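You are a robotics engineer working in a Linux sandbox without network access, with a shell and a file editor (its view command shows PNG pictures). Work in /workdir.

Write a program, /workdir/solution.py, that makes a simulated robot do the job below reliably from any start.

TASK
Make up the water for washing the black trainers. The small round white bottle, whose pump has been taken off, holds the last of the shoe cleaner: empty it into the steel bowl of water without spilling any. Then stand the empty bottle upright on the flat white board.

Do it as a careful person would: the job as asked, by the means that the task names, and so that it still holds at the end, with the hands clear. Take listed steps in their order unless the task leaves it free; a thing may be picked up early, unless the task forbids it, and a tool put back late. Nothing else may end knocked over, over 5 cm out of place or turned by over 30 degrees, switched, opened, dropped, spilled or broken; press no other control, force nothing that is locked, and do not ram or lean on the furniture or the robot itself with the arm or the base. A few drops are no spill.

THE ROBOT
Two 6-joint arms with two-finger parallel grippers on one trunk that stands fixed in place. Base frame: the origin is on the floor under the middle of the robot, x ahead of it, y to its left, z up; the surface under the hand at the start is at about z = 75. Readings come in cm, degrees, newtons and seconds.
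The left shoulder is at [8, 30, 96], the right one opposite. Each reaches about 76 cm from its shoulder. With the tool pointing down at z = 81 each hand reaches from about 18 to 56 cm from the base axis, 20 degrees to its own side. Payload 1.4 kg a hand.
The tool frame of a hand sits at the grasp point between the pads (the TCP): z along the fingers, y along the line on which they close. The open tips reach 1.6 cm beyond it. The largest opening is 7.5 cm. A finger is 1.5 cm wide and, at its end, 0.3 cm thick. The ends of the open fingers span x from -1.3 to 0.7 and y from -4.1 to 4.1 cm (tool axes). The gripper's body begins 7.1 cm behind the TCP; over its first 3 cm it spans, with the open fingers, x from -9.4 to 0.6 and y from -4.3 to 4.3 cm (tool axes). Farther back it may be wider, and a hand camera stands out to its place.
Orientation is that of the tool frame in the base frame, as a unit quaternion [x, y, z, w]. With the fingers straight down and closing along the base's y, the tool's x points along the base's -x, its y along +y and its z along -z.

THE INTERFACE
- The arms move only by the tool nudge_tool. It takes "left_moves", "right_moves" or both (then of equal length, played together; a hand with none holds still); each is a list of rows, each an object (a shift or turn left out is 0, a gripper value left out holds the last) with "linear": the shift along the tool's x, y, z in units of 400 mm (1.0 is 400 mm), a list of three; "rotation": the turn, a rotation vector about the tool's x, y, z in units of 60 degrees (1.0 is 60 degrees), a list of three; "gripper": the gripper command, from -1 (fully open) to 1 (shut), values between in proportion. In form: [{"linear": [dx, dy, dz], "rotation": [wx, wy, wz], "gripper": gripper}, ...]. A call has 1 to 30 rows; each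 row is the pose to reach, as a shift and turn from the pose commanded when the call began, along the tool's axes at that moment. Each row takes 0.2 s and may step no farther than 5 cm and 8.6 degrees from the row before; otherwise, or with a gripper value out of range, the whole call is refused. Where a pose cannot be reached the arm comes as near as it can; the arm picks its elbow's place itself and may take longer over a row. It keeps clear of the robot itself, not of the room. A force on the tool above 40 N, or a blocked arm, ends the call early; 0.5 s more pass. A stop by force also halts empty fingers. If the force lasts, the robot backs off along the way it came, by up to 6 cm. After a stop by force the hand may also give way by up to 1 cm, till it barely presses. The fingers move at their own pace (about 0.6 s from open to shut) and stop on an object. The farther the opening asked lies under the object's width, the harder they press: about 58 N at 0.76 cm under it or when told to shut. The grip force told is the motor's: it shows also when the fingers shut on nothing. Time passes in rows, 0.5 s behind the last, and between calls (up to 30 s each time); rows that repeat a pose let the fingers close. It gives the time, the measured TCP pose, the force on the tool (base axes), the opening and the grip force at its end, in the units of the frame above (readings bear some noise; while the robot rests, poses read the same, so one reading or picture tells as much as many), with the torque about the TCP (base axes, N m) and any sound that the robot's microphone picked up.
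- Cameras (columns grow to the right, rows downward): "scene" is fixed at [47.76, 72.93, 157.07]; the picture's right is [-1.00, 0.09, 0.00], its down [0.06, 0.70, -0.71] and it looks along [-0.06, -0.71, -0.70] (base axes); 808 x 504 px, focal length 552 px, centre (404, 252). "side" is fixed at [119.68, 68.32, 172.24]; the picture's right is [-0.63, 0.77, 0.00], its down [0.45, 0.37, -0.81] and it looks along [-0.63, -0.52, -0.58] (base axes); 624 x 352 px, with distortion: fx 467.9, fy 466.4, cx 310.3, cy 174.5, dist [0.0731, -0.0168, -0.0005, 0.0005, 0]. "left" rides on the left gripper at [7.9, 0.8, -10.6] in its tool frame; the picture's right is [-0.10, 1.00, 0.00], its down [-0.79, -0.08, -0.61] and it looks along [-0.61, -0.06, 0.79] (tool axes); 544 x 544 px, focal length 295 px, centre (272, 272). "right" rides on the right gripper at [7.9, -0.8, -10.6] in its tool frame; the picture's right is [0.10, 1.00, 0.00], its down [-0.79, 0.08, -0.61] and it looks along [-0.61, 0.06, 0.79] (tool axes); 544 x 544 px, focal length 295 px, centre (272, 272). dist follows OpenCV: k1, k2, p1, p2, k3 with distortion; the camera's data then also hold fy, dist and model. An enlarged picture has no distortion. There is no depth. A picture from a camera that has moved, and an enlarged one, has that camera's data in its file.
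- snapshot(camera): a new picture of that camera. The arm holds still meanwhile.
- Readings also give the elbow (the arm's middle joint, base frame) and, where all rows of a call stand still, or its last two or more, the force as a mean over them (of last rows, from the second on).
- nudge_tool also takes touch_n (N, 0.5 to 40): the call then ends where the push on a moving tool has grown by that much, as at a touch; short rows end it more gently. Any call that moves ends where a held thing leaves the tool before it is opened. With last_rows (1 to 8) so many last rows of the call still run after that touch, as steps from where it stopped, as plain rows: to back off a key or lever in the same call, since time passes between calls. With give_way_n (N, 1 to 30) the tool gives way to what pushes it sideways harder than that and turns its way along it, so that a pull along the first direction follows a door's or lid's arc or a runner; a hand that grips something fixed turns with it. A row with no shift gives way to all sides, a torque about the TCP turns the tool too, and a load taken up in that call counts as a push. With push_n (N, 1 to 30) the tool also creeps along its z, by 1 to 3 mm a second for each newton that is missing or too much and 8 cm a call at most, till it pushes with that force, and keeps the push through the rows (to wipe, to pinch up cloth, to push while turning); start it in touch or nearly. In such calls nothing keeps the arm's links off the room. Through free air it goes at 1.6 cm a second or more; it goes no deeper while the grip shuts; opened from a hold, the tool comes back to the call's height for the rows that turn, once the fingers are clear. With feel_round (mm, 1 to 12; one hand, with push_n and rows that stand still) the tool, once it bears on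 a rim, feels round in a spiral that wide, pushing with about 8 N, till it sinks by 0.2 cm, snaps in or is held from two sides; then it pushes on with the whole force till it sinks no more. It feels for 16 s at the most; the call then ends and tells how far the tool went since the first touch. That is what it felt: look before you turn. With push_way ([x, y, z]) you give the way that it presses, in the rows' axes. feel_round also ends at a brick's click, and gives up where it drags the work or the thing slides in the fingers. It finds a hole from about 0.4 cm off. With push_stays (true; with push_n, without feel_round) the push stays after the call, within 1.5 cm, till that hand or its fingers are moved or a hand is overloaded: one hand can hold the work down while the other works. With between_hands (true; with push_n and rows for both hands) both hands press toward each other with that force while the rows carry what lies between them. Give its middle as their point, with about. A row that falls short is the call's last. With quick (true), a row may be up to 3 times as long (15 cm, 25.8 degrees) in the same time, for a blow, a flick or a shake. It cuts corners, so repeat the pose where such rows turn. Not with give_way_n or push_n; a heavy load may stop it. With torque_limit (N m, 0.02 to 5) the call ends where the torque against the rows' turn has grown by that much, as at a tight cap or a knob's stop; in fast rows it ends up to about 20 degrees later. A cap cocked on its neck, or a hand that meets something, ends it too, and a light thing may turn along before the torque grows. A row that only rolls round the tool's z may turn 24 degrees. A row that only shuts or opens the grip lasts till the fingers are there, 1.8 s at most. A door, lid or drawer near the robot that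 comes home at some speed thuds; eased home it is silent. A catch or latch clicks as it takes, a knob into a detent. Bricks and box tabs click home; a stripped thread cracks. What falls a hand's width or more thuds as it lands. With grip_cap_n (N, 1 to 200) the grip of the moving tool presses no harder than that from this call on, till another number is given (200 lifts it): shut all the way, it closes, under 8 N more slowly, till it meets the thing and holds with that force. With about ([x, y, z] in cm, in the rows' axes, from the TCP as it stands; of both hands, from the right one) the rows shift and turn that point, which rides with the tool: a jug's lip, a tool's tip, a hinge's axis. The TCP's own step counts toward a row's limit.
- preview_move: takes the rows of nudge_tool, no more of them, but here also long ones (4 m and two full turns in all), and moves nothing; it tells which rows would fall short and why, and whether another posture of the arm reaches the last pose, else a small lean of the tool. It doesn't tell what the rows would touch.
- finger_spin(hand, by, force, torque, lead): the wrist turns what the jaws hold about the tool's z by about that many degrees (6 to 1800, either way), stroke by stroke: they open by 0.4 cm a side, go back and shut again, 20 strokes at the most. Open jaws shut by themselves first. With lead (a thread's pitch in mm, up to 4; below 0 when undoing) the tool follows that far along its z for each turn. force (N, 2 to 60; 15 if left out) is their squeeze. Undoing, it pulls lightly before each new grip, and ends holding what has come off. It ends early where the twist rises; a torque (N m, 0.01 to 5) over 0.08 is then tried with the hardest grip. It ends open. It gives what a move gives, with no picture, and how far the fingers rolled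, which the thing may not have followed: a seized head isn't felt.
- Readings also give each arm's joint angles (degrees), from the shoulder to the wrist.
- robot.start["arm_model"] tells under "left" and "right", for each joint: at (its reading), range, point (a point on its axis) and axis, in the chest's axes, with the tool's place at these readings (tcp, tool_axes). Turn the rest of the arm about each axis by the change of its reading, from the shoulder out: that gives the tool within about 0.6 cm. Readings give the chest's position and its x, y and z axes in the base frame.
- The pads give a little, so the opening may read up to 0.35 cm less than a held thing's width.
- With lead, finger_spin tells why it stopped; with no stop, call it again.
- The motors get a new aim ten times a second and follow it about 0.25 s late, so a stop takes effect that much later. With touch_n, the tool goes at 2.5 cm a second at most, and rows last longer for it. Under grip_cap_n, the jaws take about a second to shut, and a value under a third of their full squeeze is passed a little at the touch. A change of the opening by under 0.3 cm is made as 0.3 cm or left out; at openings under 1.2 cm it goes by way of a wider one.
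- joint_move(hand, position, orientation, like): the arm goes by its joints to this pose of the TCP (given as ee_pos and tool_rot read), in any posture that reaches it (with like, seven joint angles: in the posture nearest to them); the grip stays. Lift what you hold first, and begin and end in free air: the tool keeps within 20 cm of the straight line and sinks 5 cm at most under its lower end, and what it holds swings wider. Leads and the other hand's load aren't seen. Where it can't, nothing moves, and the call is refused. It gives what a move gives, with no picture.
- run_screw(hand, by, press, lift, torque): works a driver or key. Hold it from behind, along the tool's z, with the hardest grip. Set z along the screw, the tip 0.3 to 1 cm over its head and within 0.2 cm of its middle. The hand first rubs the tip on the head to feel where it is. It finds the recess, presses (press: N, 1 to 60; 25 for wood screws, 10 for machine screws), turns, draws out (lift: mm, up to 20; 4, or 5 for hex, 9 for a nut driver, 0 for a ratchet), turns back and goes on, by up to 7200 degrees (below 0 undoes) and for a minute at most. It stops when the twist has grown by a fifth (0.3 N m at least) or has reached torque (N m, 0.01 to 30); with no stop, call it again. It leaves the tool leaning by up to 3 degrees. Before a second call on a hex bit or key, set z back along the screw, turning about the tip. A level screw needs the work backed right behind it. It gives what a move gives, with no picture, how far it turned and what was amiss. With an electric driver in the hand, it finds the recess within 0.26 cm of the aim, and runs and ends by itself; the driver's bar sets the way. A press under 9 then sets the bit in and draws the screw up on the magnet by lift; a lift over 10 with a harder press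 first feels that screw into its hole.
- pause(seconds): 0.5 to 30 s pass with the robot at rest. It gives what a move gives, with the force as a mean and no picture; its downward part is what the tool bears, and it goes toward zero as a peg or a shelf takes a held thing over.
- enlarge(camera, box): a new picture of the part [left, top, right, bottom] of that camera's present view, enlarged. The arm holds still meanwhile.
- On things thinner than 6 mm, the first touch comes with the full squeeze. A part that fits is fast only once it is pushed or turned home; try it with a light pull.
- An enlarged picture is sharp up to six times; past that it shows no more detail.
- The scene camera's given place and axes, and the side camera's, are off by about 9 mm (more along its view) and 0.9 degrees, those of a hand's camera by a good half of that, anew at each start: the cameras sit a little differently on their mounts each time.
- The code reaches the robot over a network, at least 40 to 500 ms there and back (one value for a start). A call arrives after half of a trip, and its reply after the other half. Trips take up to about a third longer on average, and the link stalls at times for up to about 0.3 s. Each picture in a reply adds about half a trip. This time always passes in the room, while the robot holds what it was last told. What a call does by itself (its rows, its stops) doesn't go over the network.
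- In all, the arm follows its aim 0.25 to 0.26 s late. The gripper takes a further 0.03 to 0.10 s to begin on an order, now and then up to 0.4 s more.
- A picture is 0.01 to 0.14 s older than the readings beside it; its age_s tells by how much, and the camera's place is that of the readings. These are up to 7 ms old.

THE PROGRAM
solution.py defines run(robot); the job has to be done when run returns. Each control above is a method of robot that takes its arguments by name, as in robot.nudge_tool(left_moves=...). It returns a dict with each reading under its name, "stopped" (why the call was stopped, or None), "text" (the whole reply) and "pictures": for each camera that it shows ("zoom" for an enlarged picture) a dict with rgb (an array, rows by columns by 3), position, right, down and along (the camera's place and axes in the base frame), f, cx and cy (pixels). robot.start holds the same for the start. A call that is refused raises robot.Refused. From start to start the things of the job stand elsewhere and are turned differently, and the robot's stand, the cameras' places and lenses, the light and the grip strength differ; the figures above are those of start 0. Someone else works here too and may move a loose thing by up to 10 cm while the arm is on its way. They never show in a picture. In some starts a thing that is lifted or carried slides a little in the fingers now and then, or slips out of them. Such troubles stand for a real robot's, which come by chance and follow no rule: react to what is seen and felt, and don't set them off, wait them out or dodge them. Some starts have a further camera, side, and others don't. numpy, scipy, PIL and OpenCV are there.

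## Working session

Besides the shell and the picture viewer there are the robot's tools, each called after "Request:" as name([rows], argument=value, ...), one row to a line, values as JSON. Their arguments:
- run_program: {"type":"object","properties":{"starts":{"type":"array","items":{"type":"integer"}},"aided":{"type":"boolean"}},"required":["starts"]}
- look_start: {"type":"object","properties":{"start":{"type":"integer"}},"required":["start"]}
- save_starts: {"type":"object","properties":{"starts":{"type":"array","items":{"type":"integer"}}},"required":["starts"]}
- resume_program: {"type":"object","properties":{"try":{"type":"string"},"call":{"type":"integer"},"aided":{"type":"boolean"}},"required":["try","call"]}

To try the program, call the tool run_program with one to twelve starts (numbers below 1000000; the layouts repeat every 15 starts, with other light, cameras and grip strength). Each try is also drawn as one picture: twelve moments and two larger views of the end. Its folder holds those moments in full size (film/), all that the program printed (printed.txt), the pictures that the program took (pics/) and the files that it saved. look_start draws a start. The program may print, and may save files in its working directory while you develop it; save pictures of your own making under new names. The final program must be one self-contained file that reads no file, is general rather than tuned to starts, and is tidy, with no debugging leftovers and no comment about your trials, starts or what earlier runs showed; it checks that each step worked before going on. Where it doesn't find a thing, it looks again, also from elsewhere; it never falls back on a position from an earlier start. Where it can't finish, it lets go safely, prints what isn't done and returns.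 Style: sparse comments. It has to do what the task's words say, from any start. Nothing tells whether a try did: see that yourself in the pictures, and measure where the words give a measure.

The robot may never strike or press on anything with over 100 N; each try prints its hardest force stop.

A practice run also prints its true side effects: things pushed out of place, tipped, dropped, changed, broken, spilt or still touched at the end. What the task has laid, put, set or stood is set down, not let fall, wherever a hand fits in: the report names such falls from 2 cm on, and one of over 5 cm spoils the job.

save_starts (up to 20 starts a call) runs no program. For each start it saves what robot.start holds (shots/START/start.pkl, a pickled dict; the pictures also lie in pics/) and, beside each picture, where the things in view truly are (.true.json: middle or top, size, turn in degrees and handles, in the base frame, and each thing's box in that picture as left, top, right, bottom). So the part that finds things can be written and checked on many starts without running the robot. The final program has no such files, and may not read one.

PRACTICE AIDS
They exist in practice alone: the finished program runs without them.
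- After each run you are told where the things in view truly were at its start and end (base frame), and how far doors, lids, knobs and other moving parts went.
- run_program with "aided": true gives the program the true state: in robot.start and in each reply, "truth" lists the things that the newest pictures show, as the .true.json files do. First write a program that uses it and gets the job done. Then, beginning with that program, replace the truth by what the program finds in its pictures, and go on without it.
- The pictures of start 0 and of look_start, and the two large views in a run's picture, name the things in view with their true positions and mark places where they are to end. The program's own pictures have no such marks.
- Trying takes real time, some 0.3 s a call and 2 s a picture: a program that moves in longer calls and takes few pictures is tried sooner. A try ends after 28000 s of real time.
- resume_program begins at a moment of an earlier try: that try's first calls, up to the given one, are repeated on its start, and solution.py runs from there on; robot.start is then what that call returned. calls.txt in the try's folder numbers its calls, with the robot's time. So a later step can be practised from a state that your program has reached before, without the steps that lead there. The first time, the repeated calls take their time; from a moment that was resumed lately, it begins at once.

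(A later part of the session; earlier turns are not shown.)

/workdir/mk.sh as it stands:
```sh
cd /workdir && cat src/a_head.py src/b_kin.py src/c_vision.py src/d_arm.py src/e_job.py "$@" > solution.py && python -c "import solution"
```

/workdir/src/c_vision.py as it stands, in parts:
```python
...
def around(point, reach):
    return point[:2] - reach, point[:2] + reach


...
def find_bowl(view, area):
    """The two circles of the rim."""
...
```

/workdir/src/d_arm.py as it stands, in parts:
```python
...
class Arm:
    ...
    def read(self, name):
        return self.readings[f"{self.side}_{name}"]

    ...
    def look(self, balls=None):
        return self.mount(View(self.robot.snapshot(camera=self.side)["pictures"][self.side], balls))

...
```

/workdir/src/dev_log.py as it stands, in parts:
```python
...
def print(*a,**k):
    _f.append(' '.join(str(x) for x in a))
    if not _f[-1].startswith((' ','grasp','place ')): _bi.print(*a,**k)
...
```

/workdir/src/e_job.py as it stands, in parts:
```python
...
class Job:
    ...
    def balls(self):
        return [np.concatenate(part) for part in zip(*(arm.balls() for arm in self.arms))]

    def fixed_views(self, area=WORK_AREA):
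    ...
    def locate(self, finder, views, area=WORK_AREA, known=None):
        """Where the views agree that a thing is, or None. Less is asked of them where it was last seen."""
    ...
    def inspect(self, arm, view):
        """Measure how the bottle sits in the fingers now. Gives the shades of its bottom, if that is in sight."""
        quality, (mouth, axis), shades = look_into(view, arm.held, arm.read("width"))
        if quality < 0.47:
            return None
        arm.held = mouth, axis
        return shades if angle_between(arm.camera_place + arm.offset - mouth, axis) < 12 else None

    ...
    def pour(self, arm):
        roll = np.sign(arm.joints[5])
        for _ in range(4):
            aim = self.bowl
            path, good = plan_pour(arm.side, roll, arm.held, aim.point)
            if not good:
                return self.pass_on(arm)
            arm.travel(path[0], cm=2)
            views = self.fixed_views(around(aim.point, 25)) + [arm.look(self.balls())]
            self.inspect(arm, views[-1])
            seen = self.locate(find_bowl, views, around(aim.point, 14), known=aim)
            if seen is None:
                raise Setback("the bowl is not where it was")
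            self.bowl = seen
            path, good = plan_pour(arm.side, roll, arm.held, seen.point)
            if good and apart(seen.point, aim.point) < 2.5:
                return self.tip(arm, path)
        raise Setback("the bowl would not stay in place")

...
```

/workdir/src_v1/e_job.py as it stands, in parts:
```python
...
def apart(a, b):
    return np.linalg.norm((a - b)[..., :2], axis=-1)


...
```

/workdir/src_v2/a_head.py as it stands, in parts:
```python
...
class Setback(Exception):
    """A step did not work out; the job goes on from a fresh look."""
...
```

```bash
cd /workdir && cat src/a_head.py src/b_kin.py src/d_arm.py
```

```text
"""Empty the cleaner bottle into the steel bowl, then stand it on the white board.

Lengths are in cm and angles in degrees, in the base frame unless a name says otherwise.
"""
import copy
import itertools
from collections import namedtuple

import cv2
import numpy as np
from scipy.optimize import least_squares
from scipy.spatial.transform import Rotation, Slerp

UP = np.array([0.0, 0.0, 1.0])
TABLE = 75.0
BOTTLE_H, BODY_H, NECK_H, BODY_R, NECK_R, BORE_R = 12.35, 9.7, 1.6, 2.45, 1.62, 1.48
BOWL_H, BOWL_R, BOWL_INNER_R = 9.6, 11.2, 10.2
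BOARD_HALF, BOARD_H = np.array([15.0, 9.5]), 2.2
WORK_AREA = (20.0, -45.0), (85.0, 45.0)

GRIP_H, GRIP_PITCH, GRIP_N = 7.8, 54.0, 12.0
POUR_TILTS = np.arange(55.0, 144.0, 8.0)


class Setback(Exception):
    """A step did not work out; the job goes on from a fresh look."""


def unit(v):
    return v / np.linalg.norm(v, axis=-1, keepdims=True)


def heading(angle):
    a = np.radians(angle)
    return np.stack([np.cos(a), np.sin(a), 0 * a], -1)


def angle_between(a, b):
    return np.degrees(np.arccos(np.clip((unit(a) * unit(b)).sum(-1), -1, 1)))


def turn_between(a, b):
    """The smallest rotation that takes direction a to direction b."""
    return Rotation.align_vectors([b], [a])[0].as_matrix()


def apart(a, b):
    return np.linalg.norm(a[..., :2] - b[..., :2], axis=-1)


def at_height(xy, z):
    xy = np.asarray(xy, float)[..., :2]
    return np.concatenate([xy, np.full(xy.shape[:-1] + (1,), z)], -1)


# ---------------------------------------------------------------- kinematics
# Joints: swing, shoulder, elbow, wrist pitch, wrist yaw, roll; all zero with the arm straight up.

ARM_BASE = {"left": np.array([6.0, 30.0, 96.0]), "right": np.array([6.0, -30.0, 96.0])}
SHOULDER, UPPER, FORE, WRIST, HAND, CRANK = 2.0, 26.4, 25.22, 7.4, 16.55, 4.4
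Q_MIN = np.array([-148.0, -88.0, 6.0, -74.0, -80.0, -118.0])
Q_MAX = np.array([148.0, 118.0, 161.0, 101.5, 80.0, 118.0])
STAND_MIDDLE, STAND_HALF = np.array([6.0, 0.0, 80.0]), np.array([12.5, 42.0, 7.5])

# Balls (x, y, z, radius) that fill the hand and its camera, in the tool frame.
_HALF_HAND = np.array([[-0.3, 3.9, 0.9, 1.0], [-1, 4.7, -2.5, 1.6], [0, 5.2, -4.5, 1.2], [-4, 5, -3.8, 1.5],
                       [-8, 5.3, -5, 1.3], [-1, 3, -7.6, 2.0], [-7.5, 3, -7.6, 2.2]])
HAND_BALLS = np.vstack([_HALF_HAND, _HALF_HAND * [1, -1, 1, 1],
                        [[-4.4, 0, -5.6, 2.0], [-4.4, 0, -11.5, 3.3], [-4.4, 0, -16.5, 3.5],
                         [8.5, 0, -11.3, 2.3], [4, 0, -11.7, 1.2]]])
BALL_RADII = np.r_[HAND_BALLS[:, 3], 4.0, 4.5, 3.6, 3.8, 4.2, 6.0, 4.5, 4.2, 5.0]


def forward(side, q):
    """TCP, tool axes and the centres of the balls that fill the arm."""
    q = np.asarray(q, float)
    out = heading(q[..., 0])
    pitch = np.cumsum(q[..., 1:4], -1)
    a = np.radians(pitch)[..., None]
    links = np.sin(a) * out[..., None, :] + np.cos(a) * UP
    shoulder = ARM_BASE[side] + SHOULDER * out
    elbow = shoulder + UPPER * links[..., 0, :]
    knuckle = elbow + FORE * links[..., 1, :]
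    wrist = knuckle + WRIST * links[..., 2, :]
    shape = q.shape[:-1] + (3, 3)
    mount = Rotation.from_euler("ZY", np.stack([q[..., 0], pitch[..., 2]], -1).reshape(-1, 2), degrees=True)
    axes = (mount * Rotation.from_euler("XZ", q[..., 4:].reshape(-1, 2), degrees=True)).as_matrix().reshape(shape)
    tcp = wrist + HAND * axes[..., 2] + CRANK * axes[..., 0]
    arm = [wrist - 6 * mount.as_matrix().reshape(shape)[..., 0]]
    arm += [knuckle + t * (elbow - knuckle) for t in (0, 0.25, 0.5, 0.75)]
    arm += [elbow + t * (shoulder - elbow) for t in (0, 0.33, 0.66, 1)]
    hand = tcp[..., None, :] + HAND_BALLS[:, :3] @ np.swapaxes(axes, -1, -2)
    return tcp, axes, np.concatenate([hand, np.stack(arm, -2)], -2)


def inverse(side, tcp, axes, least_bend=0.0):
    """Joints for a pose; one that is out of reach comes out with the least bend in the elbow."""
    w = tcp - HAND * axes[..., 2] - CRANK * axes[..., 0] - ARM_BASE[side]
    swing = np.degrees(np.arctan2(w[..., 1], w[..., 0]))
    out, across = (np.einsum("...i,...ij->...j", heading(swing + a), axes) for a in (0, 90))
    pitch = np.arctan2(out[..., 2], axes[..., 2, 2]) % (2 * np.pi)
    r = np.hypot(w[..., 0], w[..., 1]) - SHOULDER - WRIST * np.sin(pitch)
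    h = w[..., 2] - WRIST * np.cos(pitch)
    elbow = np.arccos(np.clip((r * r + h * h - UPPER ** 2 - FORE ** 2) / (2 * UPPER * FORE), -1, 1))
    elbow = np.maximum(elbow, np.radians(least_bend))
    shoulder = np.arctan2(r, h) - np.arctan2(FORE * np.sin(elbow), UPPER + FORE * np.cos(elbow))
    yaw = np.arcsin(np.clip(-across[..., 2], -1, 1))
    roll = np.arctan2(across[..., 0], across[..., 1])
    return np.degrees(np.stack([np.radians(swing), shoulder, elbow, pitch - shoulder - elbow, yaw, roll], -1))


def nearest(side, tcp, axes):
    """Joints that come as near to a pose as their ranges allow."""
    axes = np.broadcast_to(axes, tcp.shape + (3,))
    return np.clip(inverse(side, tcp, axes, Q_MIN[2] + 2), Q_MIN + 2, Q_MAX - 2)


def joint_room(q):
    return np.minimum(q - Q_MIN, Q_MAX - q)


def box_distance(d):
    return np.linalg.norm(np.maximum(d, 0), axis=-1) + np.minimum(d.max(-1), 0)


def clearance(points, radii, bowl, floor=TABLE):
    """Room between each ball and the floor under it, the robot's stand and the bowl."""
    stand = box_distance(np.abs(points - STAND_MIDDLE) - STAND_HALF) - 0.5
    rim = box_distance(np.stack([apart(points, bowl) - BOWL_R, points[..., 2] - TABLE - BOWL_H], -1))
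    return np.minimum(points[..., 2] - floor, np.minimum(stand, rim)) - radii


def headroom(points):
    """Height over what stands on the table: low things near the robot, and tall ones at the far side."""
    return points[..., 2] - TABLE - np.interp(points[..., 0], [44, 56], [17, 29])


def bottle_axis(pitch):
    """In the tool frame, the axis of a bottle that stands upright when the fingers slant down by this pitch."""
    a = np.radians(pitch)
    return np.stack([np.cos(a), 0 * a, -np.sin(a)], -1)


def hold(pitch, height):
    """The mouth and the axis, in the tool frame, of a bottle that is gripped at this height."""
    return (BOTTLE_H - height) * bottle_axis(pitch), bottle_axis(pitch)


PLAIN_HOLD = hold(GRIP_PITCH, GRIP_H)


def bottle_balls(tcp, axes, held):
    """Centres of the balls that fill a bottle held as (mouth, axis) in the tool frame."""
    mouth, axis = held
    return tcp[..., None, :] + (mouth - np.outer([1.5, 4.5, 7.5, 10], axis)) @ np.swapaxes(axes, -1, -2)


def upright_poses(side, held, feet, rise, bowl):
    """All ways to hold the bottle upright on each spot and to lift it from there, with the room that they leave."""
    mouth, axis = held
    across = np.array([0.0, 1.0, 0.0])
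    spins = Rotation.from_euler("z", np.arange(0.0, 360, 4)[:, None], degrees=True).as_matrix()
    axes = np.broadcast_to(spins @ np.array([np.cross(across, axis), across, axis]), (len(feet), len(spins), 3, 3))
    tcp = feet[:, None] - axes @ (mouth - BOTTLE_H * axis)
    room = np.inf
    for height in (0, rise):
        q = inverse(side, tcp + height * UP, axes)
        gap = clearance(forward(side, q)[2], BALL_RADII, bowl, feet[:, 2, None, None]).min(-1)
        room = np.minimum(room, np.minimum(gap, joint_room(q).min(-1) / 4))
    return tcp, axes, q, room


def plan_pour(side, roll_sign, held, bowl):
    """Postures that tip the held bottle with its mouth low over the bowl's middle."""
    mouth, axis = held
    radii = np.r_[BALL_RADII, np.full(4, BODY_R + 0.8)]

    def state(q):
        tcp, axes, balls = forward(side, q)
        balls = np.concatenate([balls, bottle_balls(tcp, axes, held)], -2)
        lip, along = tcp + axes @ mouth, axes @ axis
        miss = (lip + 1.5 * along)[..., :2] - bowl[:2]
        return angle_between(along, UP), miss, lip[..., 2], clearance(balls, radii, bowl)

    def cost(q, before, wanted):
        tilt, miss, height, room = state(q)
        return np.concatenate([
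            (tilt[..., None] - wanted) * 0.6, miss, (height[..., None] - TABLE - BOWL_H) * 0.12,
            np.maximum(3.8 - room, 0) * 4, np.maximum(7 - joint_room(q), 0),
            q[..., 4:5] * 0.08, np.maximum(20 - roll_sign * q[..., 5:], 0) * 0.2, (q - before) * 0.03], -1)

    def slope(q, *args):
        c = cost(q + np.vstack([np.zeros(6), 0.01 * np.eye(6)]), *args)
        return (c[1:] - c[0]).T / 0.01

    out = bowl[:2] - ARM_BASE[side][:2]
    q, path = np.array([np.degrees(np.arctan2(out[1], out[0])), 62, 30, 30, 0, 105 * roll_sign]), []
    for wanted in POUR_TILTS:
        q = least_squares(cost, q, slope, args=(q, wanted), max_nfev=80).x
        path.append(q)
    path = np.array(path)
    tilt, miss, _, room = state(path)
    return path, tilt[-1] > 130 and room.min() > 1.5 and np.linalg.norm(miss[3:], axis=-1).max() < 5


# ---------------------------------------------------------------- motion

class Arm:
    """One arm with its camera. Every move is sent as steps from the measured pose."""

    def __init__(self, robot, side, readings):
        self.robot, self.side, self.readings = robot, side, readings
        self.held = self.other = None
        view = View(robot.start["pictures"][side])
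        self.camera_place, self.camera_axes = (view.eye - self.tcp) @ self.axes, view.axes @ self.axes
        self.offset, self.offset_quality = np.zeros(3), 0.6
        self.mount(view)

    def read(self, name):
        return self.readings[f"{self.side}_{name}"]

    @property
    def tcp(self):
        return np.array(self.read("ee_pos"))

    @property
    def axes(self):
        return Rotation.from_quat(self.read("tool_rot")).as_matrix()

    @property
    def joints(self):
        return inverse(self.side, self.tcp, self.axes)

    def balls(self):
        centres, radii = forward(self.side, self.joints)[2], BALL_RADII + 0.5
        if self.held is None:
            return centres, radii
        return np.vstack([centres, bottle_balls(self.tcp, self.axes, self.held)]), np.r_[radii, [BODY_R] * 4]

    def mount(self, view):
        """Give a view of this hand's camera the tool's pose, and the camera its true place on the hand."""
        view.tool = view.axes.T @ self.camera_axes
        view.tcp = view.eye - view.tool @ self.camera_place
        if self.read("width") > 7.3:
            offset, quality = camera_offset(view)
            if quality > self.offset_quality:
                self.offset, self.offset_quality = offset, quality
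        view.eye, view.skew = view.eye + view.tool @ self.offset, 0.06
        return view

    def look(self, balls=None):
        return self.mount(View(self.robot.snapshot(camera=self.side)["pictures"][self.side], balls))

    def take_in(self, reply):
        self.readings.update(reply)
        if self.held is not None and (self.read("width") < 2 or "left the tool" in (reply["stopped"] or "")):
            self.held = None
            raise Setback("the bottle slipped out of the fingers")
        if reply["stopped"]:
            raise Setback(f"the {self.side} arm was stopped: {reply['stopped']}")

    def send(self, rows, **options):
        self.take_in(self.robot.nudge_tool(**{f"{self.side}_moves": rows}, **options))

    def wait(self, seconds):
        self.take_in(self.robot.pause(seconds=seconds))

    def follow(self, points, axes, cm, degrees):
        """Ease along a finely sampled path at no more than cm and degrees per row."""
        turns = Rotation.from_matrix(axes)
        effort = np.maximum(np.linalg.norm(np.diff(points, axis=0), axis=1) / cm,
                            np.degrees((turns[:-1].inv() * turns[1:]).magnitude()) / degrees)
        clock = np.r_[0, np.cumsum(effort + 1e-6)]
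        n = int(clock[-1] * 1.3) + 1
        lag = np.zeros(3)
        for part in np.array_split(np.arange(n), -(-n // 30)):
            rows = np.arange(1, len(part) + 1)
            t = (part[0] + rows - 0.3 * len(part) * np.sin(2 * np.pi * rows / len(part)) / (2 * np.pi)) / n
            t = np.clip(t, 0, 1) * clock[-1]
            aims = np.stack([np.interp(t, clock, p) for p in points.T], 1)
            shifts = (aims + np.outer(np.maximum(1 - rows / 5, 0), lag) - self.tcp) @ self.axes
            spins = (Rotation.from_matrix(self.axes).inv() * Slerp(clock, turns)(t)).as_rotvec(degrees=True)
            self.send([{"linear": (shift / 40).tolist(), "rotation": (spin / 60).tolist()}
                       for shift, spin in zip(shifts, spins)])
            lag = self.tcp - aims[-1]
            if np.linalg.norm(lag) > 5:
                raise Setback(f"the {self.side} arm fell short of its aim")

    def line(self, tcp, axes=None, cm=2.0, degrees=4.0):
        axes = self.axes if axes is None else axes
        self.follow(np.array([self.tcp, tcp]), np.array([self.axes, axes]), cm, degrees)

    def settle(self, tcp, axes, cm=1.2):
        """Go straight to a pose and take up the sag of the soft joints."""
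        for _ in range(3):
            self.line(tcp, axes, cm)
            if np.linalg.norm(self.tcp - tcp) < 0.3:
                break

    def through(self, postures, cm=3.0, degrees=6.0):
        q = np.vstack([self.joints, postures])
        t = np.linspace(0, len(q) - 1, 20 * len(q))
        points, axes, _ = forward(self.side, np.stack([np.interp(t, np.arange(len(q)), j) for j in q.T], 1))
        self.follow(points, axes, cm, degrees)

    def rise(self, height):
        """Straight up to a height, or as near to it as the joints allow."""
        aims = self.tcp + np.outer(np.arange(0, height - self.tcp[2], 0.5), UP)
        if len(aims) > 2:
            self.through(nearest(self.side, aims[1:], self.axes), cm=1.6)

    def withdraw(self):
        """Draw the open fingers up and back, off what stands between them."""
        ends = self.tcp + 11 * UP - np.outer([3, 0, 6, 9], unit(at_height(self.axes[:, 2], 0)))
        room = joint_room(inverse(self.side, ends, np.broadcast_to(self.axes, (len(ends), 3, 3)))).min(-1)
        self.line(ends[np.argmax(np.minimum(room, 8))], cm=1.2)

    def route(self, goal):
        """Postures that lead to the goal, arching over the things on the table; None if the other arm is in the way."""
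        t = np.linspace(0, 1, 21)[:, None]
        for arch in range(0, 40, 2):
            path = self.joints + t * (goal - self.joints) - 4 * t * (1 - t) * arch * np.array([0, 1, 0, 0, 0, 0])
            tcp, axes, balls = forward(self.side, path)
            low = (headroom(balls) - BALL_RADII)[:, :-3].min(1)
            if self.held is not None:
                low = np.minimum(low, headroom(bottle_balls(tcp, axes, self.held)).min(1) - BODY_R)
            ramps = np.minimum(*(low[end] + 0.4 * apart(tcp, tcp[end]) for end in (0, -1)))
            if (low > np.minimum(ramps, 0) - 0.5).all():
                break
        centres, radii = self.other.balls()
        gap = (np.linalg.norm(balls[:, :, None] - centres, axis=-1) - BALL_RADII[:, None] - radii).min((1, 2))
        return path[1:] if gap.min() > min(4, gap[0] - 0.5) else None

    def travel(self, goal, cm=3.0):
        if np.abs(goal - self.joints).max() > 2:
            path = self.route(goal)
            if path is None:
                raise Setback("the arms are in each other's way")
            self.through(path, cm)

    def touch_down(self, lowest):
        """Lower the tool in small steps till it no longer follows them; False if nothing bears it."""
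        trail = [self.tcp[2]]
        while trail[-1] > lowest and len(trail) < 20:
            self.send([{"linear": (-0.5 * self.axes[2] / 40 * k).tolist()} for k in (0.5, 1)])
            trail.append(self.tcp[2])
            if len(trail) > 3 and trail[-4] - trail[-1] < 0.45:
                return True
        return False

    def grip(self, held):
        self.send([{"gripper": 1.0}], grip_cap_n=GRIP_N)
        for _ in range(6):
            before = self.read("width")
            self.send([{"gripper": 1.0}] * 3)
            if abs(self.read("width") - before) < 0.05:
                break
        if not 2.6 < self.read("width") < 5.2:
            raise Setback("the fingers missed the bottle")
        self.held = held

    def release(self):
        self.held = None
        for _ in range(4):
            if self.read("width") < 7.3:
                self.send([{"gripper": -1.0}] * 2)
```

```bash
cd /workdir && cat src/c_vision.py
```

```text
# ---------------------------------------------------------------- vision

class View:
    """A picture with its camera model. Balls (centres, radii) mark what hides the room."""

    def __init__(self, picture, balls=None):
        self.skew = 0.016
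        self.eye = np.array(picture["position"], float)
        self.axes = np.array([picture[k] for k in ("right", "down", "along")], float)
        self.focal = np.array([picture["f"], picture.get("fy") or picture["f"]], float)
        self.centre = np.array([picture["cx"], picture["cy"]], float) - 0.5
        self.dist = picture.get("dist")
        self.rgb = cv2.GaussianBlur(np.asarray(picture["rgb"], np.float32), (0, 0), 0.6)
        self.size = np.array(self.rgb.shape[1::-1])
        self.free = np.ones(self.size[::-1] // 4, np.float32)
        if balls is not None:
            self.cover(*balls)

    def cover(self, centres, radii):
        v, u = np.indices(self.free.shape) * 4 + 1.5
        self.free = self.free * ~self.hides(centres, radii, self.ray(np.stack([u, v], -1)))

    def hides(self, centres, radii, rays):
        offsets = centres - self.eye
        reach = (offsets ** 2).sum(1) - radii ** 2
        return (rays @ offsets[reach > 0].T > np.sqrt(reach[reach > 0])).any(-1)

    def project(self, points):
        p = (points - self.eye) @ self.axes.T
        xy = np.clip(p[..., :2] / np.maximum(p[..., 2:], 1e-3), -1.6, 1.6)
        if self.dist is not None:
            r2 = (xy ** 2).sum(-1, keepdims=True)
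            xy = xy * (1 + r2 * (self.dist[0] + r2 * (self.dist[1] + r2 * self.dist[4])))
        return xy * self.focal + self.centre

    def ray(self, pixels):
        return unit(at_height((pixels - self.centre) / self.focal, 1.0) @ self.axes)

    def doubt(self, point):
        """How far off a place found in this view may be."""
        sight = point - self.eye
        return np.hypot(1.0, self.skew * (sight @ sight) / max(abs(sight[2]), 10))

    def sample(self, points):
        """Log colour at each point, and whether the point is in sight."""
        uv = self.project(points).astype(np.float32)
        flat = uv.reshape(-1, uv.shape[-2], 2)
        colour = cv2.remap(self.rgb, flat, None, cv2.INTER_LINEAR, borderMode=cv2.BORDER_REPLICATE)
        seen = cv2.remap(self.free, (flat - 1.5) / 4, None, cv2.INTER_NEAREST)
        return np.log(colour + 12).reshape(uv.shape[:-1] + (3,)), seen.reshape(uv.shape[:-1])

    def plan(self, z, area, step, border):
        """The view redrawn from above for things at height z: points, log colour and what is in sight."""
        (x0, y0), (x1, y1) = np.subtract(area[0], border), np.add(area[1], border)
        points = at_height(np.stack(np.meshgrid(np.arange(x0, x1, step), np.arange(y0, y1, step)), -1), z)
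        return (points,) + self.sample(points)


def around(point, reach):
    return point[:2] - reach, point[:2] + reach


def blur(image, sigma):
    return cv2.GaussianBlur(image, (0, 0), sigma)


def slopes(image, sigma):
    """The gradient, scaled so that a step of one gives about one."""
    smooth = blur(image, sigma)
    return [cv2.Sobel(smooth, cv2.CV_32F, *d, scale=sigma * 0.32) for d in ((1, 0), (0, 1))]


def mean_over(image, offsets):
    """For every pixel, the mean of the image at the given (x, y) offsets from it."""
    offsets = np.rint(offsets).astype(int)
    n = np.abs(offsets).max()
    kernel = np.zeros((2 * n + 1, 2 * n + 1), np.float32)
    np.add.at(kernel, (offsets[:, 1] + n, offsets[:, 0] + n), 1 / len(offsets))
    return cv2.filter2D(image, -1, kernel, borderType=cv2.BORDER_CONSTANT)


def shifted(image, offset):
    move = np.array([[1, 0, -offset[0]], [0, 1, -offset[1]]], np.float32)
    return cv2.warpAffine(image, move, image.shape[::-1], borderMode=cv2.BORDER_REPLICATE)


def peaks(score, count, window):
    tops = np.argwhere(score == cv2.dilate(score, np.ones((window, window), np.uint8)))
    return [tuple(t) for t in tops[np.argsort(-score[tuple(tops.T)])[:count]]]


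def widen(edge):
    return blur(cv2.dilate(edge, cv2.getStructuringElement(cv2.MORPH_CROSS, (3, 3))), 1.0)


# Each finder gives its best matches in a view; a score above zero speaks for the match.
Match = namedtuple("Match", "score point yaw", defaults=[0.0])


def find_bowl(view, area):
    """The two circles of the rim."""
    step = 0.25
    points, colour, seen = view.plan(TABLE + BOWL_H, area, step, border=BOWL_R)
    gx, gy = slopes(colour.mean(-1), 1.0)
    size = np.hypot(gx, gy) + 1e-6
    score = 0
    for angle in np.arange(0, 180, 15.0):
        normal = heading(angle)
        edge = np.minimum(size / 0.1, 1) * ((gx * normal[0] + gy * normal[1]) / size) ** 8
        arcs = heading(angle + np.add.outer([0, 180], np.arange(-7.0, 8))).reshape(-1, 3)[:, :2]
        score += mean_over((widen(edge) - 0.58) * seen, np.vstack([arcs * BOWL_R, arcs * BOWL_INNER_R]) / step) / 12
    return [Match(2.5 * score[k], points[k]) for k in peaks(score, 3, 41)]


def find_board(view, area):
    """A rectangle of the board's size, plain inside and brighter in blue than what lies round it."""
    step, yaws = 0.4, np.arange(0, 180, 3.0)
    points, colour, seen = view.plan(TABLE + BOARD_H, area, step, border=18)
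    if not seen.any():
        return []
    blue = np.ascontiguousarray(colour[..., 2])
    gx, gy = slopes(blue, 0.8)
    dull = np.clip((min(np.percentile(blue[seen > 0], 70), 5.54) + 0.04 - blue) / 0.15, 0, 0.7)
    flaw = np.maximum(np.clip(np.hypot(gx, gy) / 0.05 - 0.5, 0, 1), dull) * seen
    inside = np.stack(np.meshgrid(*(np.arange(1.4 - h, h - 1.3, step) for h in BOARD_HALF)), -1).reshape(-1, 2)
    scores = []
    for yaw in yaws:
        score = -mean_over(flaw, inside @ heading(np.array([yaw, yaw + 90]))[:, :2] / step)
        for k in range(4):
            normal, along = heading(np.array([yaw + 90 * k, yaw + 90 * k + 90]))[:, :2]
            fall, stray = -(gx * normal[0] + gy * normal[1]), np.abs(gx * along[0] + gy * along[1])
            edge = widen(np.clip((fall - 1.5 * stray) / 0.04, 0, 1))
            half = BOARD_HALF[1 - k % 2]
            line = BOARD_HALF[k % 2] * normal + np.outer(np.arange(0.6 - half, half - 0.5, step), along)
            score += mean_over((edge - 0.45) * seen, line / step) / 4
        scores.append(score)
    score, best = np.max(scores, 0), np.argmax(scores, 0)
    return [Match(2 * score[k] - 0.15, points[k], yaws[best[k]]) for k in peaks(score, 3, 41)]


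def white_level(view):
    _, colour, seen = view.plan(TABLE, WORK_AREA, 1.0, border=0)
    return np.percentile(colour[..., 2][seen > 0], 70) if seen.any() else 5.3


def whiteness(colour, level):
    tint = np.abs(colour[..., 0] - colour[..., 2])
    return np.clip(1.8 - (level - colour[..., 2]) / 0.4, 0, 1) * np.clip(2.5 - tint / 0.1, 0, 1)


def body_likeness(view, mouths, axes):
    """For bottles in these poses: how clear the two flanks are, and how plain and white it is between them."""
    mouths, axes = (a[:, None] for a in np.broadcast_arrays(mouths, axes))
    across = unit(np.cross(axes, mouths - view.eye) + 1e-6)
    heights = np.r_[np.linspace(1, BODY_H - 0.5, 9), BOTTLE_H - 1.2, BOTTLE_H - 0.4][:, None]
    radii = np.where(heights < BODY_H, BODY_R, NECK_R)
    spine = mouths + (heights - BOTTLE_H) * axes
    level, outline, plain = white_level(view), [], []
    for way in (across, -across):
        colour, seen = zip(*(view.sample(spine + (radii + r) * way) for r in (-1.9, -1.2, -0.5, 0.0, 0.5)))
        change = np.abs(np.diff(colour, axis=0)).max(-1)
        outline.append(np.clip((change[2:].max(0) - change[0]) / 0.05, 0, 1) * seen[3])
        inner = np.array(colour[:3])[:, :, :7]
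        rough = np.abs(np.diff(inner, 2, axis=2)).max(-1)
        plain.append(whiteness(inner, level)[:, :, 1:-1] * np.clip(1.3 - rough / 0.1, 0, 1))
    return np.mean(outline, (0, 2)), np.mean(plain, (0, 1, 3))


def find_bottle(view, area, floor=TABLE):
    """A standing bottle: a round, dark mouth in a bright rim and, if seen from the side, the body under it."""
    step = 0.12
    points, colour, seen = view.plan(floor + BOTTLE_H, area, step, border=2)
    gx, gy = slopes(colour.mean(-1), 1.0)
    size = np.hypot(gx, gy) + 1e-6
    bright = cv2.dilate(colour[..., 2], np.ones((5, 5))) - white_level(view)
    strength = np.minimum(size / 0.06, 1) * np.clip(2.5 + bright / 0.4, 0, 1)
    score = 0
    for spoke in heading(np.arange(0, 360, 18.0))[:, :2]:
        edge = strength * np.maximum((gx * spoke[0] + gy * spoke[1]) / size, 0) ** 12
        score += shifted(edge, spoke * (BORE_R - 0.1) / step) / 20
    score = blur(score, 0.8) * seen
    tops = tuple(np.transpose(peaks(score, 10, 21)))
    outline, plain = body_likeness(view, points[tops], UP)
    from_side = np.clip(angle_between(view.eye - points[tops], UP) / 20 - 1.3, 0, 1)
    return list(map(Match, 3 * (score[tops] - 0.6) + from_side * (outline + plain - 1.5), points[tops]))


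def find_board_under_bottle(view, area):
    """The board, in a view where the bottle may stand on it or in front of it."""
    bottle = max(find_bottle(view, area, TABLE + BOARD_H), key=lambda m: m.score)
    if bottle.score > 0.3:
        view = copy.copy(view)
        view.cover(bottle.point - np.outer([1, 4, 7, 10, 12], UP), np.full(5, BODY_R + 1.2))
    return find_board(view, area)


def clutter_round(view, spots):
    """The share of the table round each spot that shows edges or is out of sight."""
    step = 0.5
    points, colour, seen = view.plan(TABLE, WORK_AREA, step, border=0)
    edges = np.clip(np.hypot(*slopes(colour.mean(-1), 1.5)) / 0.08 - 0.5, 0, 1)
    cells = ((spots - points[0, 0]) / step).astype(int)
    return blur(np.maximum(edges, 1 - seen), 4 / step)[cells[:, 1], cells[:, 0]]


def agree(sightings):
    """The match that the views bear out best. Each view gives its matches and how far off it may be."""
    best = Match(0.0, None)
    for matches, doubt in sightings:
        for anchor in matches:
            group = []
            for others, other_doubt in sightings:
                gate = 2.5 * np.hypot(doubt, other_doubt)
                near = [m for m in others if m.score > 0 and np.linalg.norm(m.point - anchor.point) < gate]
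                if near:
                    group.append((max(near, key=lambda m: m.score), other_doubt))
            total = sum(m.score for m, _ in group)
            if total > best.score:
                point = np.average([m.point for m, _ in group], 0, [m.score / d ** 2 for m, d in group])
                best = Match(total, point, max((m for m, _ in group), key=lambda m: m.score).yaw)
    return best


def search(score, start, span, counts, rounds=3):
    """The best point of a grid round the start, refined on ever finer grids."""
    best, span, counts = np.array(start, float), np.array(span, float), np.array(counts)
    for _ in range(rounds):
        grid = best + span * np.stack(np.meshgrid(*(np.linspace(-1, 1, n) for n in counts)), -1).reshape(-1, len(best))
        values = np.concatenate([score(part) for part in np.array_split(grid, len(grid) // 4000 + 1)])
        best, span, counts = grid[values.argmax()], span * 2.4 / (counts - 1), np.full(len(best), 7)
    return best, values.max()


# Points on the outline of an open fingertip as its own camera sees it, each with the way out of the finger.
_TIP = np.array([[0.55, 4.2, 1.0, 0, 1, 0], [0.55, 4.34, 0.2, 0, 1, 0], [0.55, 4.49, -0.57, 0, 1, 0],
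                 [0.55, 4.68, -1.35, 0, 1, 0], [0.4, 3.75, 1.3, 0, -1, 0], [-0.2, 3.75, 1.3, 0, -1, 0],
                 [-0.8, 3.75, 0.9, 0, -1, 0], [0.55, 3.97, 1.55, 0.8, 0, 0.6], [0.55, 3.97, 1.55, 1.2, 0, 0.9]])
TIPS = np.vstack([_TIP, _TIP * [1, -1, 1, 1, -1, 1]])


def camera_offset(view):
    """How far a hand camera sits from its given place, in tool axes, judged by the open fingertips."""
    def contrast(offsets):
        sides = (TIPS[:, :3] + r * TIPS[:, 3:] - offsets[:, None] for r in (0.08, -0.08))
        outside, inside = (view.sample(view.tcp + points @ view.tool.T)[0].mean(-1) for points in sides)
        return np.tanh((outside - inside) / 0.8).mean(-1) - 0.02 * (offsets ** 2).sum(-1)
    return search(contrast, [0, 0, 0], [1.4, 1.2, 1.6], [19, 17, 17])


def ring(centres, axes, squash, radius):
    """Rings round the given axes, pressed oval along y."""
    turn = np.radians(np.arange(0, 360, 10.0))[:, None]
    along = unit(np.cross([0, 1, 0], axes))[..., None, :]
    across = np.cross(axes[..., None, :], along)
    return centres[..., None, :] + radius * (np.cos(turn) * along / squash ** 0.6 + np.sin(turn) * across * squash)


def sight_standing(view, foot):
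    """The foot of the standing bottle from close by, where the size of its rim also tells its height; or None."""
    def rim(mouths):
        outside, top, inside = (np.exp(view.sample(ring(mouths, UP, 1, r))[0].mean(-1)) for r in (1.86, 1.68, 1.5))
        return (np.tanh((top - inside) / 100) + np.tanh(np.minimum(top - outside, 20) / 50)).mean(-1)

    matches = [m for rise in (0, 1.5, 3) for m in find_bottle(view, around(foot, 16), foot[2] + rise)]
    match = max(matches, key=lambda m: m.score)
    if match.score < 0.2:
        return None
    sight = match.point - view.eye
    frame = np.array([[1, 0, 0], [0, 1, 0], sight / sight[2]])
    start = match.point + (foot[2] + BOTTLE_H - match.point[2]) * frame[2]
    best, _ = search(lambda p: rim(start + p @ frame), [0, 0, 0], [0.4, 0.4, 1.8], [11, 11, 13])
    return start + best @ frame - BOTTLE_H * UP


def look_into(view, held, width):
    """Fit the held bottle's rim and the throat under it. Gives the fit's quality, the pose and the shades inside."""
    eye = (view.eye - view.tcp) @ view.tool
    squash = min(width / (2 * BODY_R) + 0.1, 1)

    def grey(points):
        return view.sample(view.tcp + points @ view.tool.T)[0].mean(-1)

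    def rim(mouths, axes):
        bright, dark = (np.exp(grey(ring(mouths, axes, squash, r))) for r in (1.55, 1.38))
        return np.tanh((bright - dark) / 100).mean(-1)

    def throat(mouth, axes):
        wall, depth = (ring(mouth - NECK_H * axes, axes, squash, r) for r in (1.55, 1.4))
        sight = wall - eye
        entry = eye + sight * (((mouth - eye) * axes).sum(-1)[:, None] / (sight * axes[:, None]).sum(-1))[..., None]
        oval = (entry - mouth) * [squash ** 0.6, 1 / squash, squash ** 0.6]
        shown = np.clip((BORE_R - 0.05 - np.linalg.norm(oval, axis=-1)) / 0.1, 0, 1)
        return (np.clip((grey(wall) - grey(depth)) / 0.3, -0.3, 1) * shown).sum(-1) / (shown.sum(-1) + 6)

    def fit(pitch):
        axis = bottle_axis(pitch)
        frame = np.array([np.cross([0, 1, 0], axis), [0, 1, 0], axis])
        guess = max(held[0] @ held[1], 3) * axis
        p, round_rim = search(lambda p: rim(guess + p @ frame, axis), [0, 0, 0], [2, 0.4, 2.1], [41, 9, 15], rounds=4)
        mouth = guess + p @ frame
        (pitch,), deep_throat = search(lambda p: throat(mouth, bottle_axis(p[:, 0])), [pitch], [7], [15])
        return round_rim + deep_throat - ((pitch - before) / 120) ** 2, mouth, bottle_axis(pitch)

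    before = np.degrees(np.arctan2(-held[1][2], held[1][0]))
    quality, mouth, axis = max(map(fit, np.arange(14.0, 105, 10)), key=lambda result: result[0])
    inside = np.exp([grey(ring(mouth[None], axis, squash, r)) for r in np.arange(0.1, 1.3, 0.1)]) - 12
    edge = np.exp(np.median(grey(ring(mouth[None], axis, squash, 1.55)))) - 12
    return quality / 2, (mouth, axis), np.percentile(inside, [5, 30]) / edge
```

```bash
cd /workdir && cat b_bowl.py; cat src/dev_log.py src/dev_fault.py; cat tr.sh sm.sh; ls runs | tail -50
```

```text
from bench import *
import glob,re,sys
def hv(log,e):
    best=(np.zeros(3),0.6)
    for x in log:
        if x is e: break
        if x['cam']==e['cam'] and x['rd'][e['cam']+'_width']>7.3:
            t,a=pose(x['rd'],e['cam']); v=View(load(x['file'])); v.tool=a; v.tcp=t
            if 'off' not in x: x['off']=camera_offset(v)
            if x['off'][1]>best[1]: best=x['off']
    t,a=pose(e['rd'],e['cam']); v=View(load(e['file']),balls(e['rd'])); v.tool=a; v.tcp=t; v.eye=v.eye+a@best[0]; v.skew=0.06
    return v
if __name__=='__main__':
  for d in sorted(sum((glob.glob(f'runs/{p}_*') for p in sys.argv[1:]),[])):
    n=int(d.split('start')[1]); B=np.array(truth(n%15)['steel bowl']['centre']); log=runlog(d); out=[]
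    for e in log:
        if e.get('where','').endswith('pour') and e['cam'] in('left','right'):
            v=hv(log,e); ms=find_bowl(v,around(B,18))
            out.append(' '.join(f"{m.score:.2f}/{apart(m.point,B):.1f}" for m in ms[:2]))
    tr=open(d+'/trace.txt').read(); m=re.findall(r'(?:agree \S+|locate find_bowl[^\n]*?array\()\s*\[([^]]*)\][^\n]*\n[^\n]*>tip',tr)
    fe=apart(np.array(m[0].replace(',',' ').split(),float),B) if m else np.nan
    print(d[-4:],f"fused {fe:.1f} |",' | '.join(out))
import pickle as _pk, builtins as _bi
_f=[]
def print(*a,**k):
    _f.append(' '.join(str(x) for x in a))
    if not _f[-1].startswith((' ','grasp','place ')): _bi.print(*a,**k)
class _Log:
    def __init__(s,r):
        s._r=r; s.start=r.start; s.Refused=r.Refused; s.rd={k:v for k,v in r.start.items() if k not in('pictures','text','arm_model')}; s.log=[]; s.tag='start'; s.n=0
        for c,p in r.start['pictures'].items(): s.log.append(dict(tag='start',cam=c,n=0,file=f'000_{c}.png',rd=dict(s.rd)))
    def __getattr__(s,name):
        def f(**kw):
            import sys
            r=getattr(s._r,name)(**kw); s.n+=1
            s.rd.update({k:v for k,v in r.items() if k not in('pictures','text')})
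            fr=sys._getframe(1); st=[]
            while fr and fr.f_code.co_name not in('run','_run'): st+=[fr.f_code.co_name]*(fr.f_code.co_name not in('step','follow','send','through','attempt','look','_w')); fr=fr.f_back
            where='>'.join(st[::-1])
            b=[t for t in r.get('truth',[]) if 'bottle' in t['name']]
            bt=f" B={b[0]['centre']} tilt {b[0]['tilt']}" if b else ''
            if r.get('pictures'):
                for c,p in r['pictures'].items(): s.log.append(dict(tag=st[-1] if st else s.tag,where=where,cam=kw['camera'],zoom=c=='zoom',n=s.n,pic={k:v for k,v in p.items() if k!='rgb'},rd=dict(s.rd)))
                print(f'  #{s.n} pic {kw} {s.tag} {where}{bt}')
            elif 't' in r:
                h='left' if 'left_moves' in kw else 'right'
                ex=[l for l in r['text'].split('\n') if not l.startswith(('left','right','chest','t:'))]
                print(f"  #{s.n} t={r['t']} {h[0]} {where} n={len(kw.get(h+'_moves',[]))} p={r[h+'_ee_pos']} F={r[h+'_wrist_force']} w={r[h+'_width']} g={r[h+'_grip_force']}{bt}",ex if ex else '')
            return r
        return f
_run=run
def run(robot):
    np.set_printoptions(suppress=True,precision=2,linewidth=200)
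    r=_Log(robot)
    try: _run(r)
    finally: _pk.dump(r.log,open('log.pkl','wb')); open('trace.txt','w').write('\n'.join(_f)+'\n')

def _tap(owner,name,show):
    get=(lambda: globals()[name]) if owner is None else (lambda: getattr(owner,name))
    old=get()
    def _w(*a,**k):
        r=old(*a,**k); print(' '+name,show(r,a)); return r
    if owner is None: globals()[name]=_w
    else: setattr(owner,name,_w)
_tap(None,'agree',lambda r,a:f"{r.score:.2f} {r.point} {r.yaw} {[(round(float(max(m.score for m in ms)),2),round(float(d),1)) for ms,d in a[0]]}")
_tap(None,'look_into',lambda r,a:f"{r[0]:.2f} {r[1][0]} {r[1][1]} {r[2]} along {r[1][0]@r[1][1]:.2f}")
_tap(None,'sight_standing',lambda r,a:r)

_survey=Job.survey
def _faulty(self):
    foot=_survey(self)
    if not hasattr(self,'_f'):
        rng=np.random.default_rng(int(abs(sum(self.robot.start['left_wrist_force'])*1000+self.robot.start['right_ee_pos'][0]*100)))
        self._f=[heading(rng.uniform(0,360))*rng.uniform(5,10) for _ in range(3)]
        print('fault shifts (bottle, bowl, board)',*[f[:2].round() for f in self._f])
        foot=foot._replace(point=foot.point+self._f[0])
        self.board=self.board._replace(point=self.board.point+self._f[2])
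    return foot
Job.survey=_faulty
_pour=Job.pour
def _fpour(self,arm):
    if not hasattr(self,'_g'):
        self._g=1; self.bowl=self.bowl._replace(point=self.bowl.point+self._f[1])
    return _pour(self,arm)
Job.pour=_fpour
_run2=run
def run(robot):
    robot.start['pictures'].pop('side',None)
    _run2(robot)
sed -E "s/ F=\[[^]]*\]//; s/\{'camera': //; s/, 'box'[^}]*\}//; s/np.float(32|64)//g; s/array//g; s/Match//; s/score=//; s/point=//; s/ +/ /g" "$1/trace.txt" | cut -c1-${2:-150}
for d in $(ls -d runs/$1_* | sort -t t -k3 -n); do echo "$(basename $d): $(grep -c '^  #' $d/trace.txt) calls; $(grep -E '^(Setback|Done|Not)' $d/trace.txt | cut -c1-70 | uniq -c | tr -s ' ' | tr '\n' ';')"; done
010_start57
010_start59
010_start60
010_start69
011_start1001
011_start1002
011_start1003
011_start1004
011_start1005
011_start1006
011_start1007
011_start1008
011_start1009
011_start1010
011_start1011
011_start1012
012_start1020
012_start1029
012_start1032
012_start1034
012_start1035
012_start1044
012_start1047
012_start1049
012_start1050
012_start1059
012_start1062
012_start1064
013_start1032
013_start1065
013_start1074
013_start1077
013_start1079
013_start1092
013_start2001
013_start2002
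013_start2003
013_start2004
013_start2006
013_start2008
014_start3000
014_start3001
014_start3002
014_start3004
014_start3006
014_start3008
014_start3009
014_start3011
014_start3012
014_start3014
```

```bash
cd /workdir && for d in runs/01[1-4]_*; do python - "$d" <<'E'
import sys,re
d=sys.argv[1]
L=open(d+'/trace.txt').read().split('\n')
out=[]
for i,l in enumerate(L):
    if '>tip' in l:
        for j in range(i-1,max(i-6,0),-1):
            if 'agree' in L[j] or 'locate' in L[j]:
                out.append(re.sub(r'np.float\d+|array|\s+',' ',L[j])[:170]); break
        break
print(d[-9:],out)
E
done
```

```text
start1001 [' locate find_bowl Match(score= (1.4237045116693319), point= ([72.82, -8.36, 84.6 ]), yaw=0.0) [(0.2, 3.0), (0.49, 2.6), (0.53, 3.9), (0.21, 1.5)]']
start1002 [' locate find_bowl Match(score= (1.2893168932427632), point= ([68.62, -4.64, 84.6 ]), yaw=0.0) [(0.2, 3.0), (0.47, 2.0), (0.39, 4.2), (0.23, 1.6)]']
start1003 [' locate find_bowl Match(score= (1.3619109264254403), point= ([69.15, -5.04, 84.6 ]), yaw=0.0) [(0.2, 3.0), (0.52, 2.1), (0.48, 2.4), (0.16, 1.7)]']
start1004 [' locate find_bowl Match(score= (1.2527782690908897), point= ([69.51, 0.59, 84.6 ]), yaw=0.0) [(0.2, 3.0), (0.49, 3.2), (0.34, 2.3), (0.22, 1.6)]']
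start1005 [' locate find_bowl Match(score= (1.6860423996534346), point= ([62.98, -5.88, 84.6 ]), yaw=0.0) [(0.2, 3.0), (0.68, 3.9), (0.59, 5.6), (0.21, 1.5)]']
start1006 [' locate find_bowl Match(score= (1.2941782092667797), point= ([68.99, -4.25, 84.6 ]), yaw=0.0) [(0.2, 3.0), (0.48, 1.8), (0.41, 2.1), (0.21, 1.5)]']
start1007 [' locate find_bowl Match(score= (1.3515154776332716), point= ([68.99, -3.38, 84.6 ]), yaw=0.0) [(0.2, 3.0), (0.45, 3.3), (0.47, 2.0), (0.22, 1.6)]']
start1008 [' locate find_bowl Match(score= (1.6579685387199212), point= ([69.09, -4.28, 84.6 ]), yaw=0.0) [(0.2, 3.0), (0.67, 2.5), (0.58, 1.9), (0.21, 1.7)]']
start1009 [' locate find_bowl Match(score= (1.276342737162492), point= ([64.41, 0.88, 84.6 ]), yaw=0.0) [(0.2, 3.0), (0.52, 2.4), (0.34, 2.5), (0.22, 1.6)]']
start1010 [' locate find_bowl Match(score= (1.7572182346262584), point= ([68.45, -4.25, 84.6 ]), yaw=0.0) [(0.2, 3.0), (0.65, 1.9), (0.66, 1.9), (0.25, 1.7)]']
start1011 [' locate find_bowl Match(score= (1.5016967977357367), point= ([68.12, -8.69, 84.6 ]), yaw=0.0) [(0.2, 3.0), (0.53, 1.9), (0.58, 3.9), (0.19, 1.6)]']
start1012 [' locate find_bowl Match(score= (1.5889745651909517), point= ([67.88, -3.8 , 84.6 ]), yaw=0.0) [(0.2, 3.0), (0.6, 1.9), (0.56, 2.7), (0.23, 1.6)]']
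start1020 [' agree 1.45 [63.82 -4.15 84.6 ] 0.0 [(0.2, 3.0), (0.69, 1.9), (0.38, 2.6), (0.18, 1.6)]']
start1029 [' agree 1.23 [70.04 1.31 84.6 ] 0.0 [(0.2, 3.0), (0.34, 2.6), (0.49, 4.7), (0.2, 1.6)]']
start1032 []
start1034 [' agree 1.87 [67.98 0.68 84.6 ] 0.0 [(0.2, 3.0), (0.68, 3.0), (0.78, 4.2), (0.21, 1.6)]']
start1035 [' agree 1.15 [62.88 -3.5 84.6 ] 0.0 [(0.2, 3.0), (0.33, 5.5), (0.45, 2.0), (0.18, 1.7)]']
start1044 [' agree 1.54 [69.39 0.87 84.6 ] 0.0 [(0.2, 3.0), (0.54, 3.1), (0.59, 2.8), (0.21, 1.6)]']
start1047 [' agree 1.50 [66.94 -4.86 84.6 ] 0.0 [(0.2, 3.0), (0.5, 2.1), (0.61, 3.9), (0.2, 1.7)]']
start1049 [' agree 1.67 [67.59 -0.46 84.6 ] 0.0 [(0.2, 3.0), (0.58, 2.2), (0.7, 3.7), (0.19, 1.6)]']
start1050 [' agree 1.30 [64. -4.12 84.6 ] 0.0 [(0.2, 3.0), (0.46, 2.7), (0.44, 4.6), (0.19, 1.6)]']
start1059 [' agree 1.48 [68.94 -0.42 84.6 ] 0.0 [(0.2, 3.0), (0.48, 3.2), (0.55, 5.5), (0.25, 1.8)]']
start1062 [' agree 1.56 [68.64 -4.84 84.6 ] 0.0 [(0.2, 3.0), (0.56, 2.3), (0.58, 1.8), (0.22, 1.6)]']
start1064 [' agree 1.62 [69.92 0.87 84.6 ] 0.0 [(0.2, 3.0), (0.72, 3.3), (0.51, 2.8), (0.19, 1.7)]']
start1032 [' agree 1.25 [69.82 -3.66 84.6 ] 0.0 [(0.2, 3.0), (0.46, 2.9), (0.39, 4.0), (0.27, 4.6)]']
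start1065 [' agree 1.03 [62.45 -3.73 84.6 ] 0.0 [(0.2, 3.0), (0.39, 2.6), (0.23, 4.7), (0.21, 1.5)]']
start1074 [' agree 1.15 [68.98 -0.05 84.6 ] 0.0 [(0.2, 3.0), (0.57, 3.3), (0.15, 8.1), (0.23, 1.7)]']
start1077 [' agree 1.37 [69.72 -4.75 84.6 ] 0.0 [(0.2, 3.0), (0.51, 1.9), (0.47, 3.6), (0.19, 1.7)]']
start1079 [' agree 1.36 [69.29 0.47 84.6 ] 0.0 [(0.2, 3.0), (0.31, 2.3), (0.6, 1.9), (0.24, 1.7)]']
start1092 [' agree 1.47 [68.7 -4.89 84.6 ] 0.0 [(0.2, 3.0), (0.55, 2.7), (0.53, 4.0), (0.19, 1.6)]']
start2001 [' agree 1.47 [68.51 -9.26 84.6 ] 0.0 [(0.2, 3.0), (0.47, 2.2), (0.58, 1.8), (0.22, 1.6)]']
start2002 [' agree 1.71 [68.12 -4.68 84.6 ] 0.0 [(0.2, 3.0), (0.65, 3.0), (0.61, 5.2), (0.25, 1.6)]']
start2003 [' agree 1.55 [73.82 -4.87 84.6 ] 0.0 [(0.2, 3.0), (0.53, 2.2), (0.6, 2.6), (0.22, 1.7)]']
start2004 [' agree 1.47 [68.64 1.28 84.6 ] 0.0 [(0.2, 3.0), (0.47, 5.9), (0.56, 2.4), (0.24, 1.7)]']
start2006 [' agree 1.55 [ 73.37 -10.01 84.6 ] 0.0 [(0.2, 3.0), (0.6, 3.5), (0.54, 3.0), (0.21, 1.6)]']
start2008 [' agree 1.33 [68.62 -5.12 84.6 ] 0.0 [(0.2, 3.0), (0.43, 3.0), (0.55, 4.0), (0.14, 1.6)]']
start3000 [' agree 1.01 [62.82 -5.69 84.6 ] 0.0 [(0.2, 3.0), (0.59, 3.9), (0.22, 1.5)]']
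start3001 [' agree 0.79 [68.24 -3.77 84.6 ] 0.0 [(0.2, 3.0), (0.41, 2.0), (0.18, 1.4)]']
start3002 [' agree 0.86 [68.75 -3.23 84.6 ] 0.0 [(0.2, 3.0), (0.47, 2.1), (0.19, 1.6)]']
start3004 [' agree 0.81 [64.87 0.22 84.6 ] 0.0 [(0.2, 3.0), (0.4, 1.8), (0.22, 1.6)]']
start3006 [' agree 1.02 [68.95 -9.31 84.6 ] 0.0 [(0.2, 3.0), (0.56, 1.8), (0.26, 1.7)]']
start3008 []
start3009 [' agree 0.82 [69.07 0.78 84.6 ] 0.0 [(0.2, 3.0), (0.39, 2.4), (0.22, 1.6)]']
start3011 [' agree 0.97 [ 73.1 -10.44 84.6 ] 0.0 [(0.2, 3.0), (0.56, 1.8), (0.21, 1.5)]']
start3012 [' agree 0.99 [68.05 -2.7 84.6 ] 0.0 [(0.2, 3.0), (0.62, 1.9), (0.17, 1.5)]']
start3014 [' agree 1.07 [69.99 0.6 84.6 ] 0.0 [(0.2, 3.0), (0.66, 2.1), (0.21, 1.7)]']
```

```bash
cd /workdir && python - <<'E'
p='src/e_job.py'
s=open(p).read()
old=s[s.index("            views = self.fixed_views(around(aim.point, 25)) + [arm.look(self.balls())]"):s.index("            self.bowl = seen\n")]
new='''            views = self.fixed_views(around(aim.point, 25)) + [arm.look(self.balls())]
            self.inspect(arm, views[-1])
            area = around(aim.point, 14)
            from_hand = [m.point for m in find_bowl(views[-1], area) if m.score > 0.14]
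            seen = self.locate(find_bowl, views, area, known=aim)
            if seen is None or (seen.score < 0.55 and all(apart(p, seen.point) > 3 for p in from_hand)):
                raise Setback("the bowl is not where it was")
'''
s=s.replace(old,new)
open(p,'w').write(s)
E
sh mk.sh src/dev_log.py src/dev_fault.py && cp -r src src_v3 && echo ok
```

```text
ok
```

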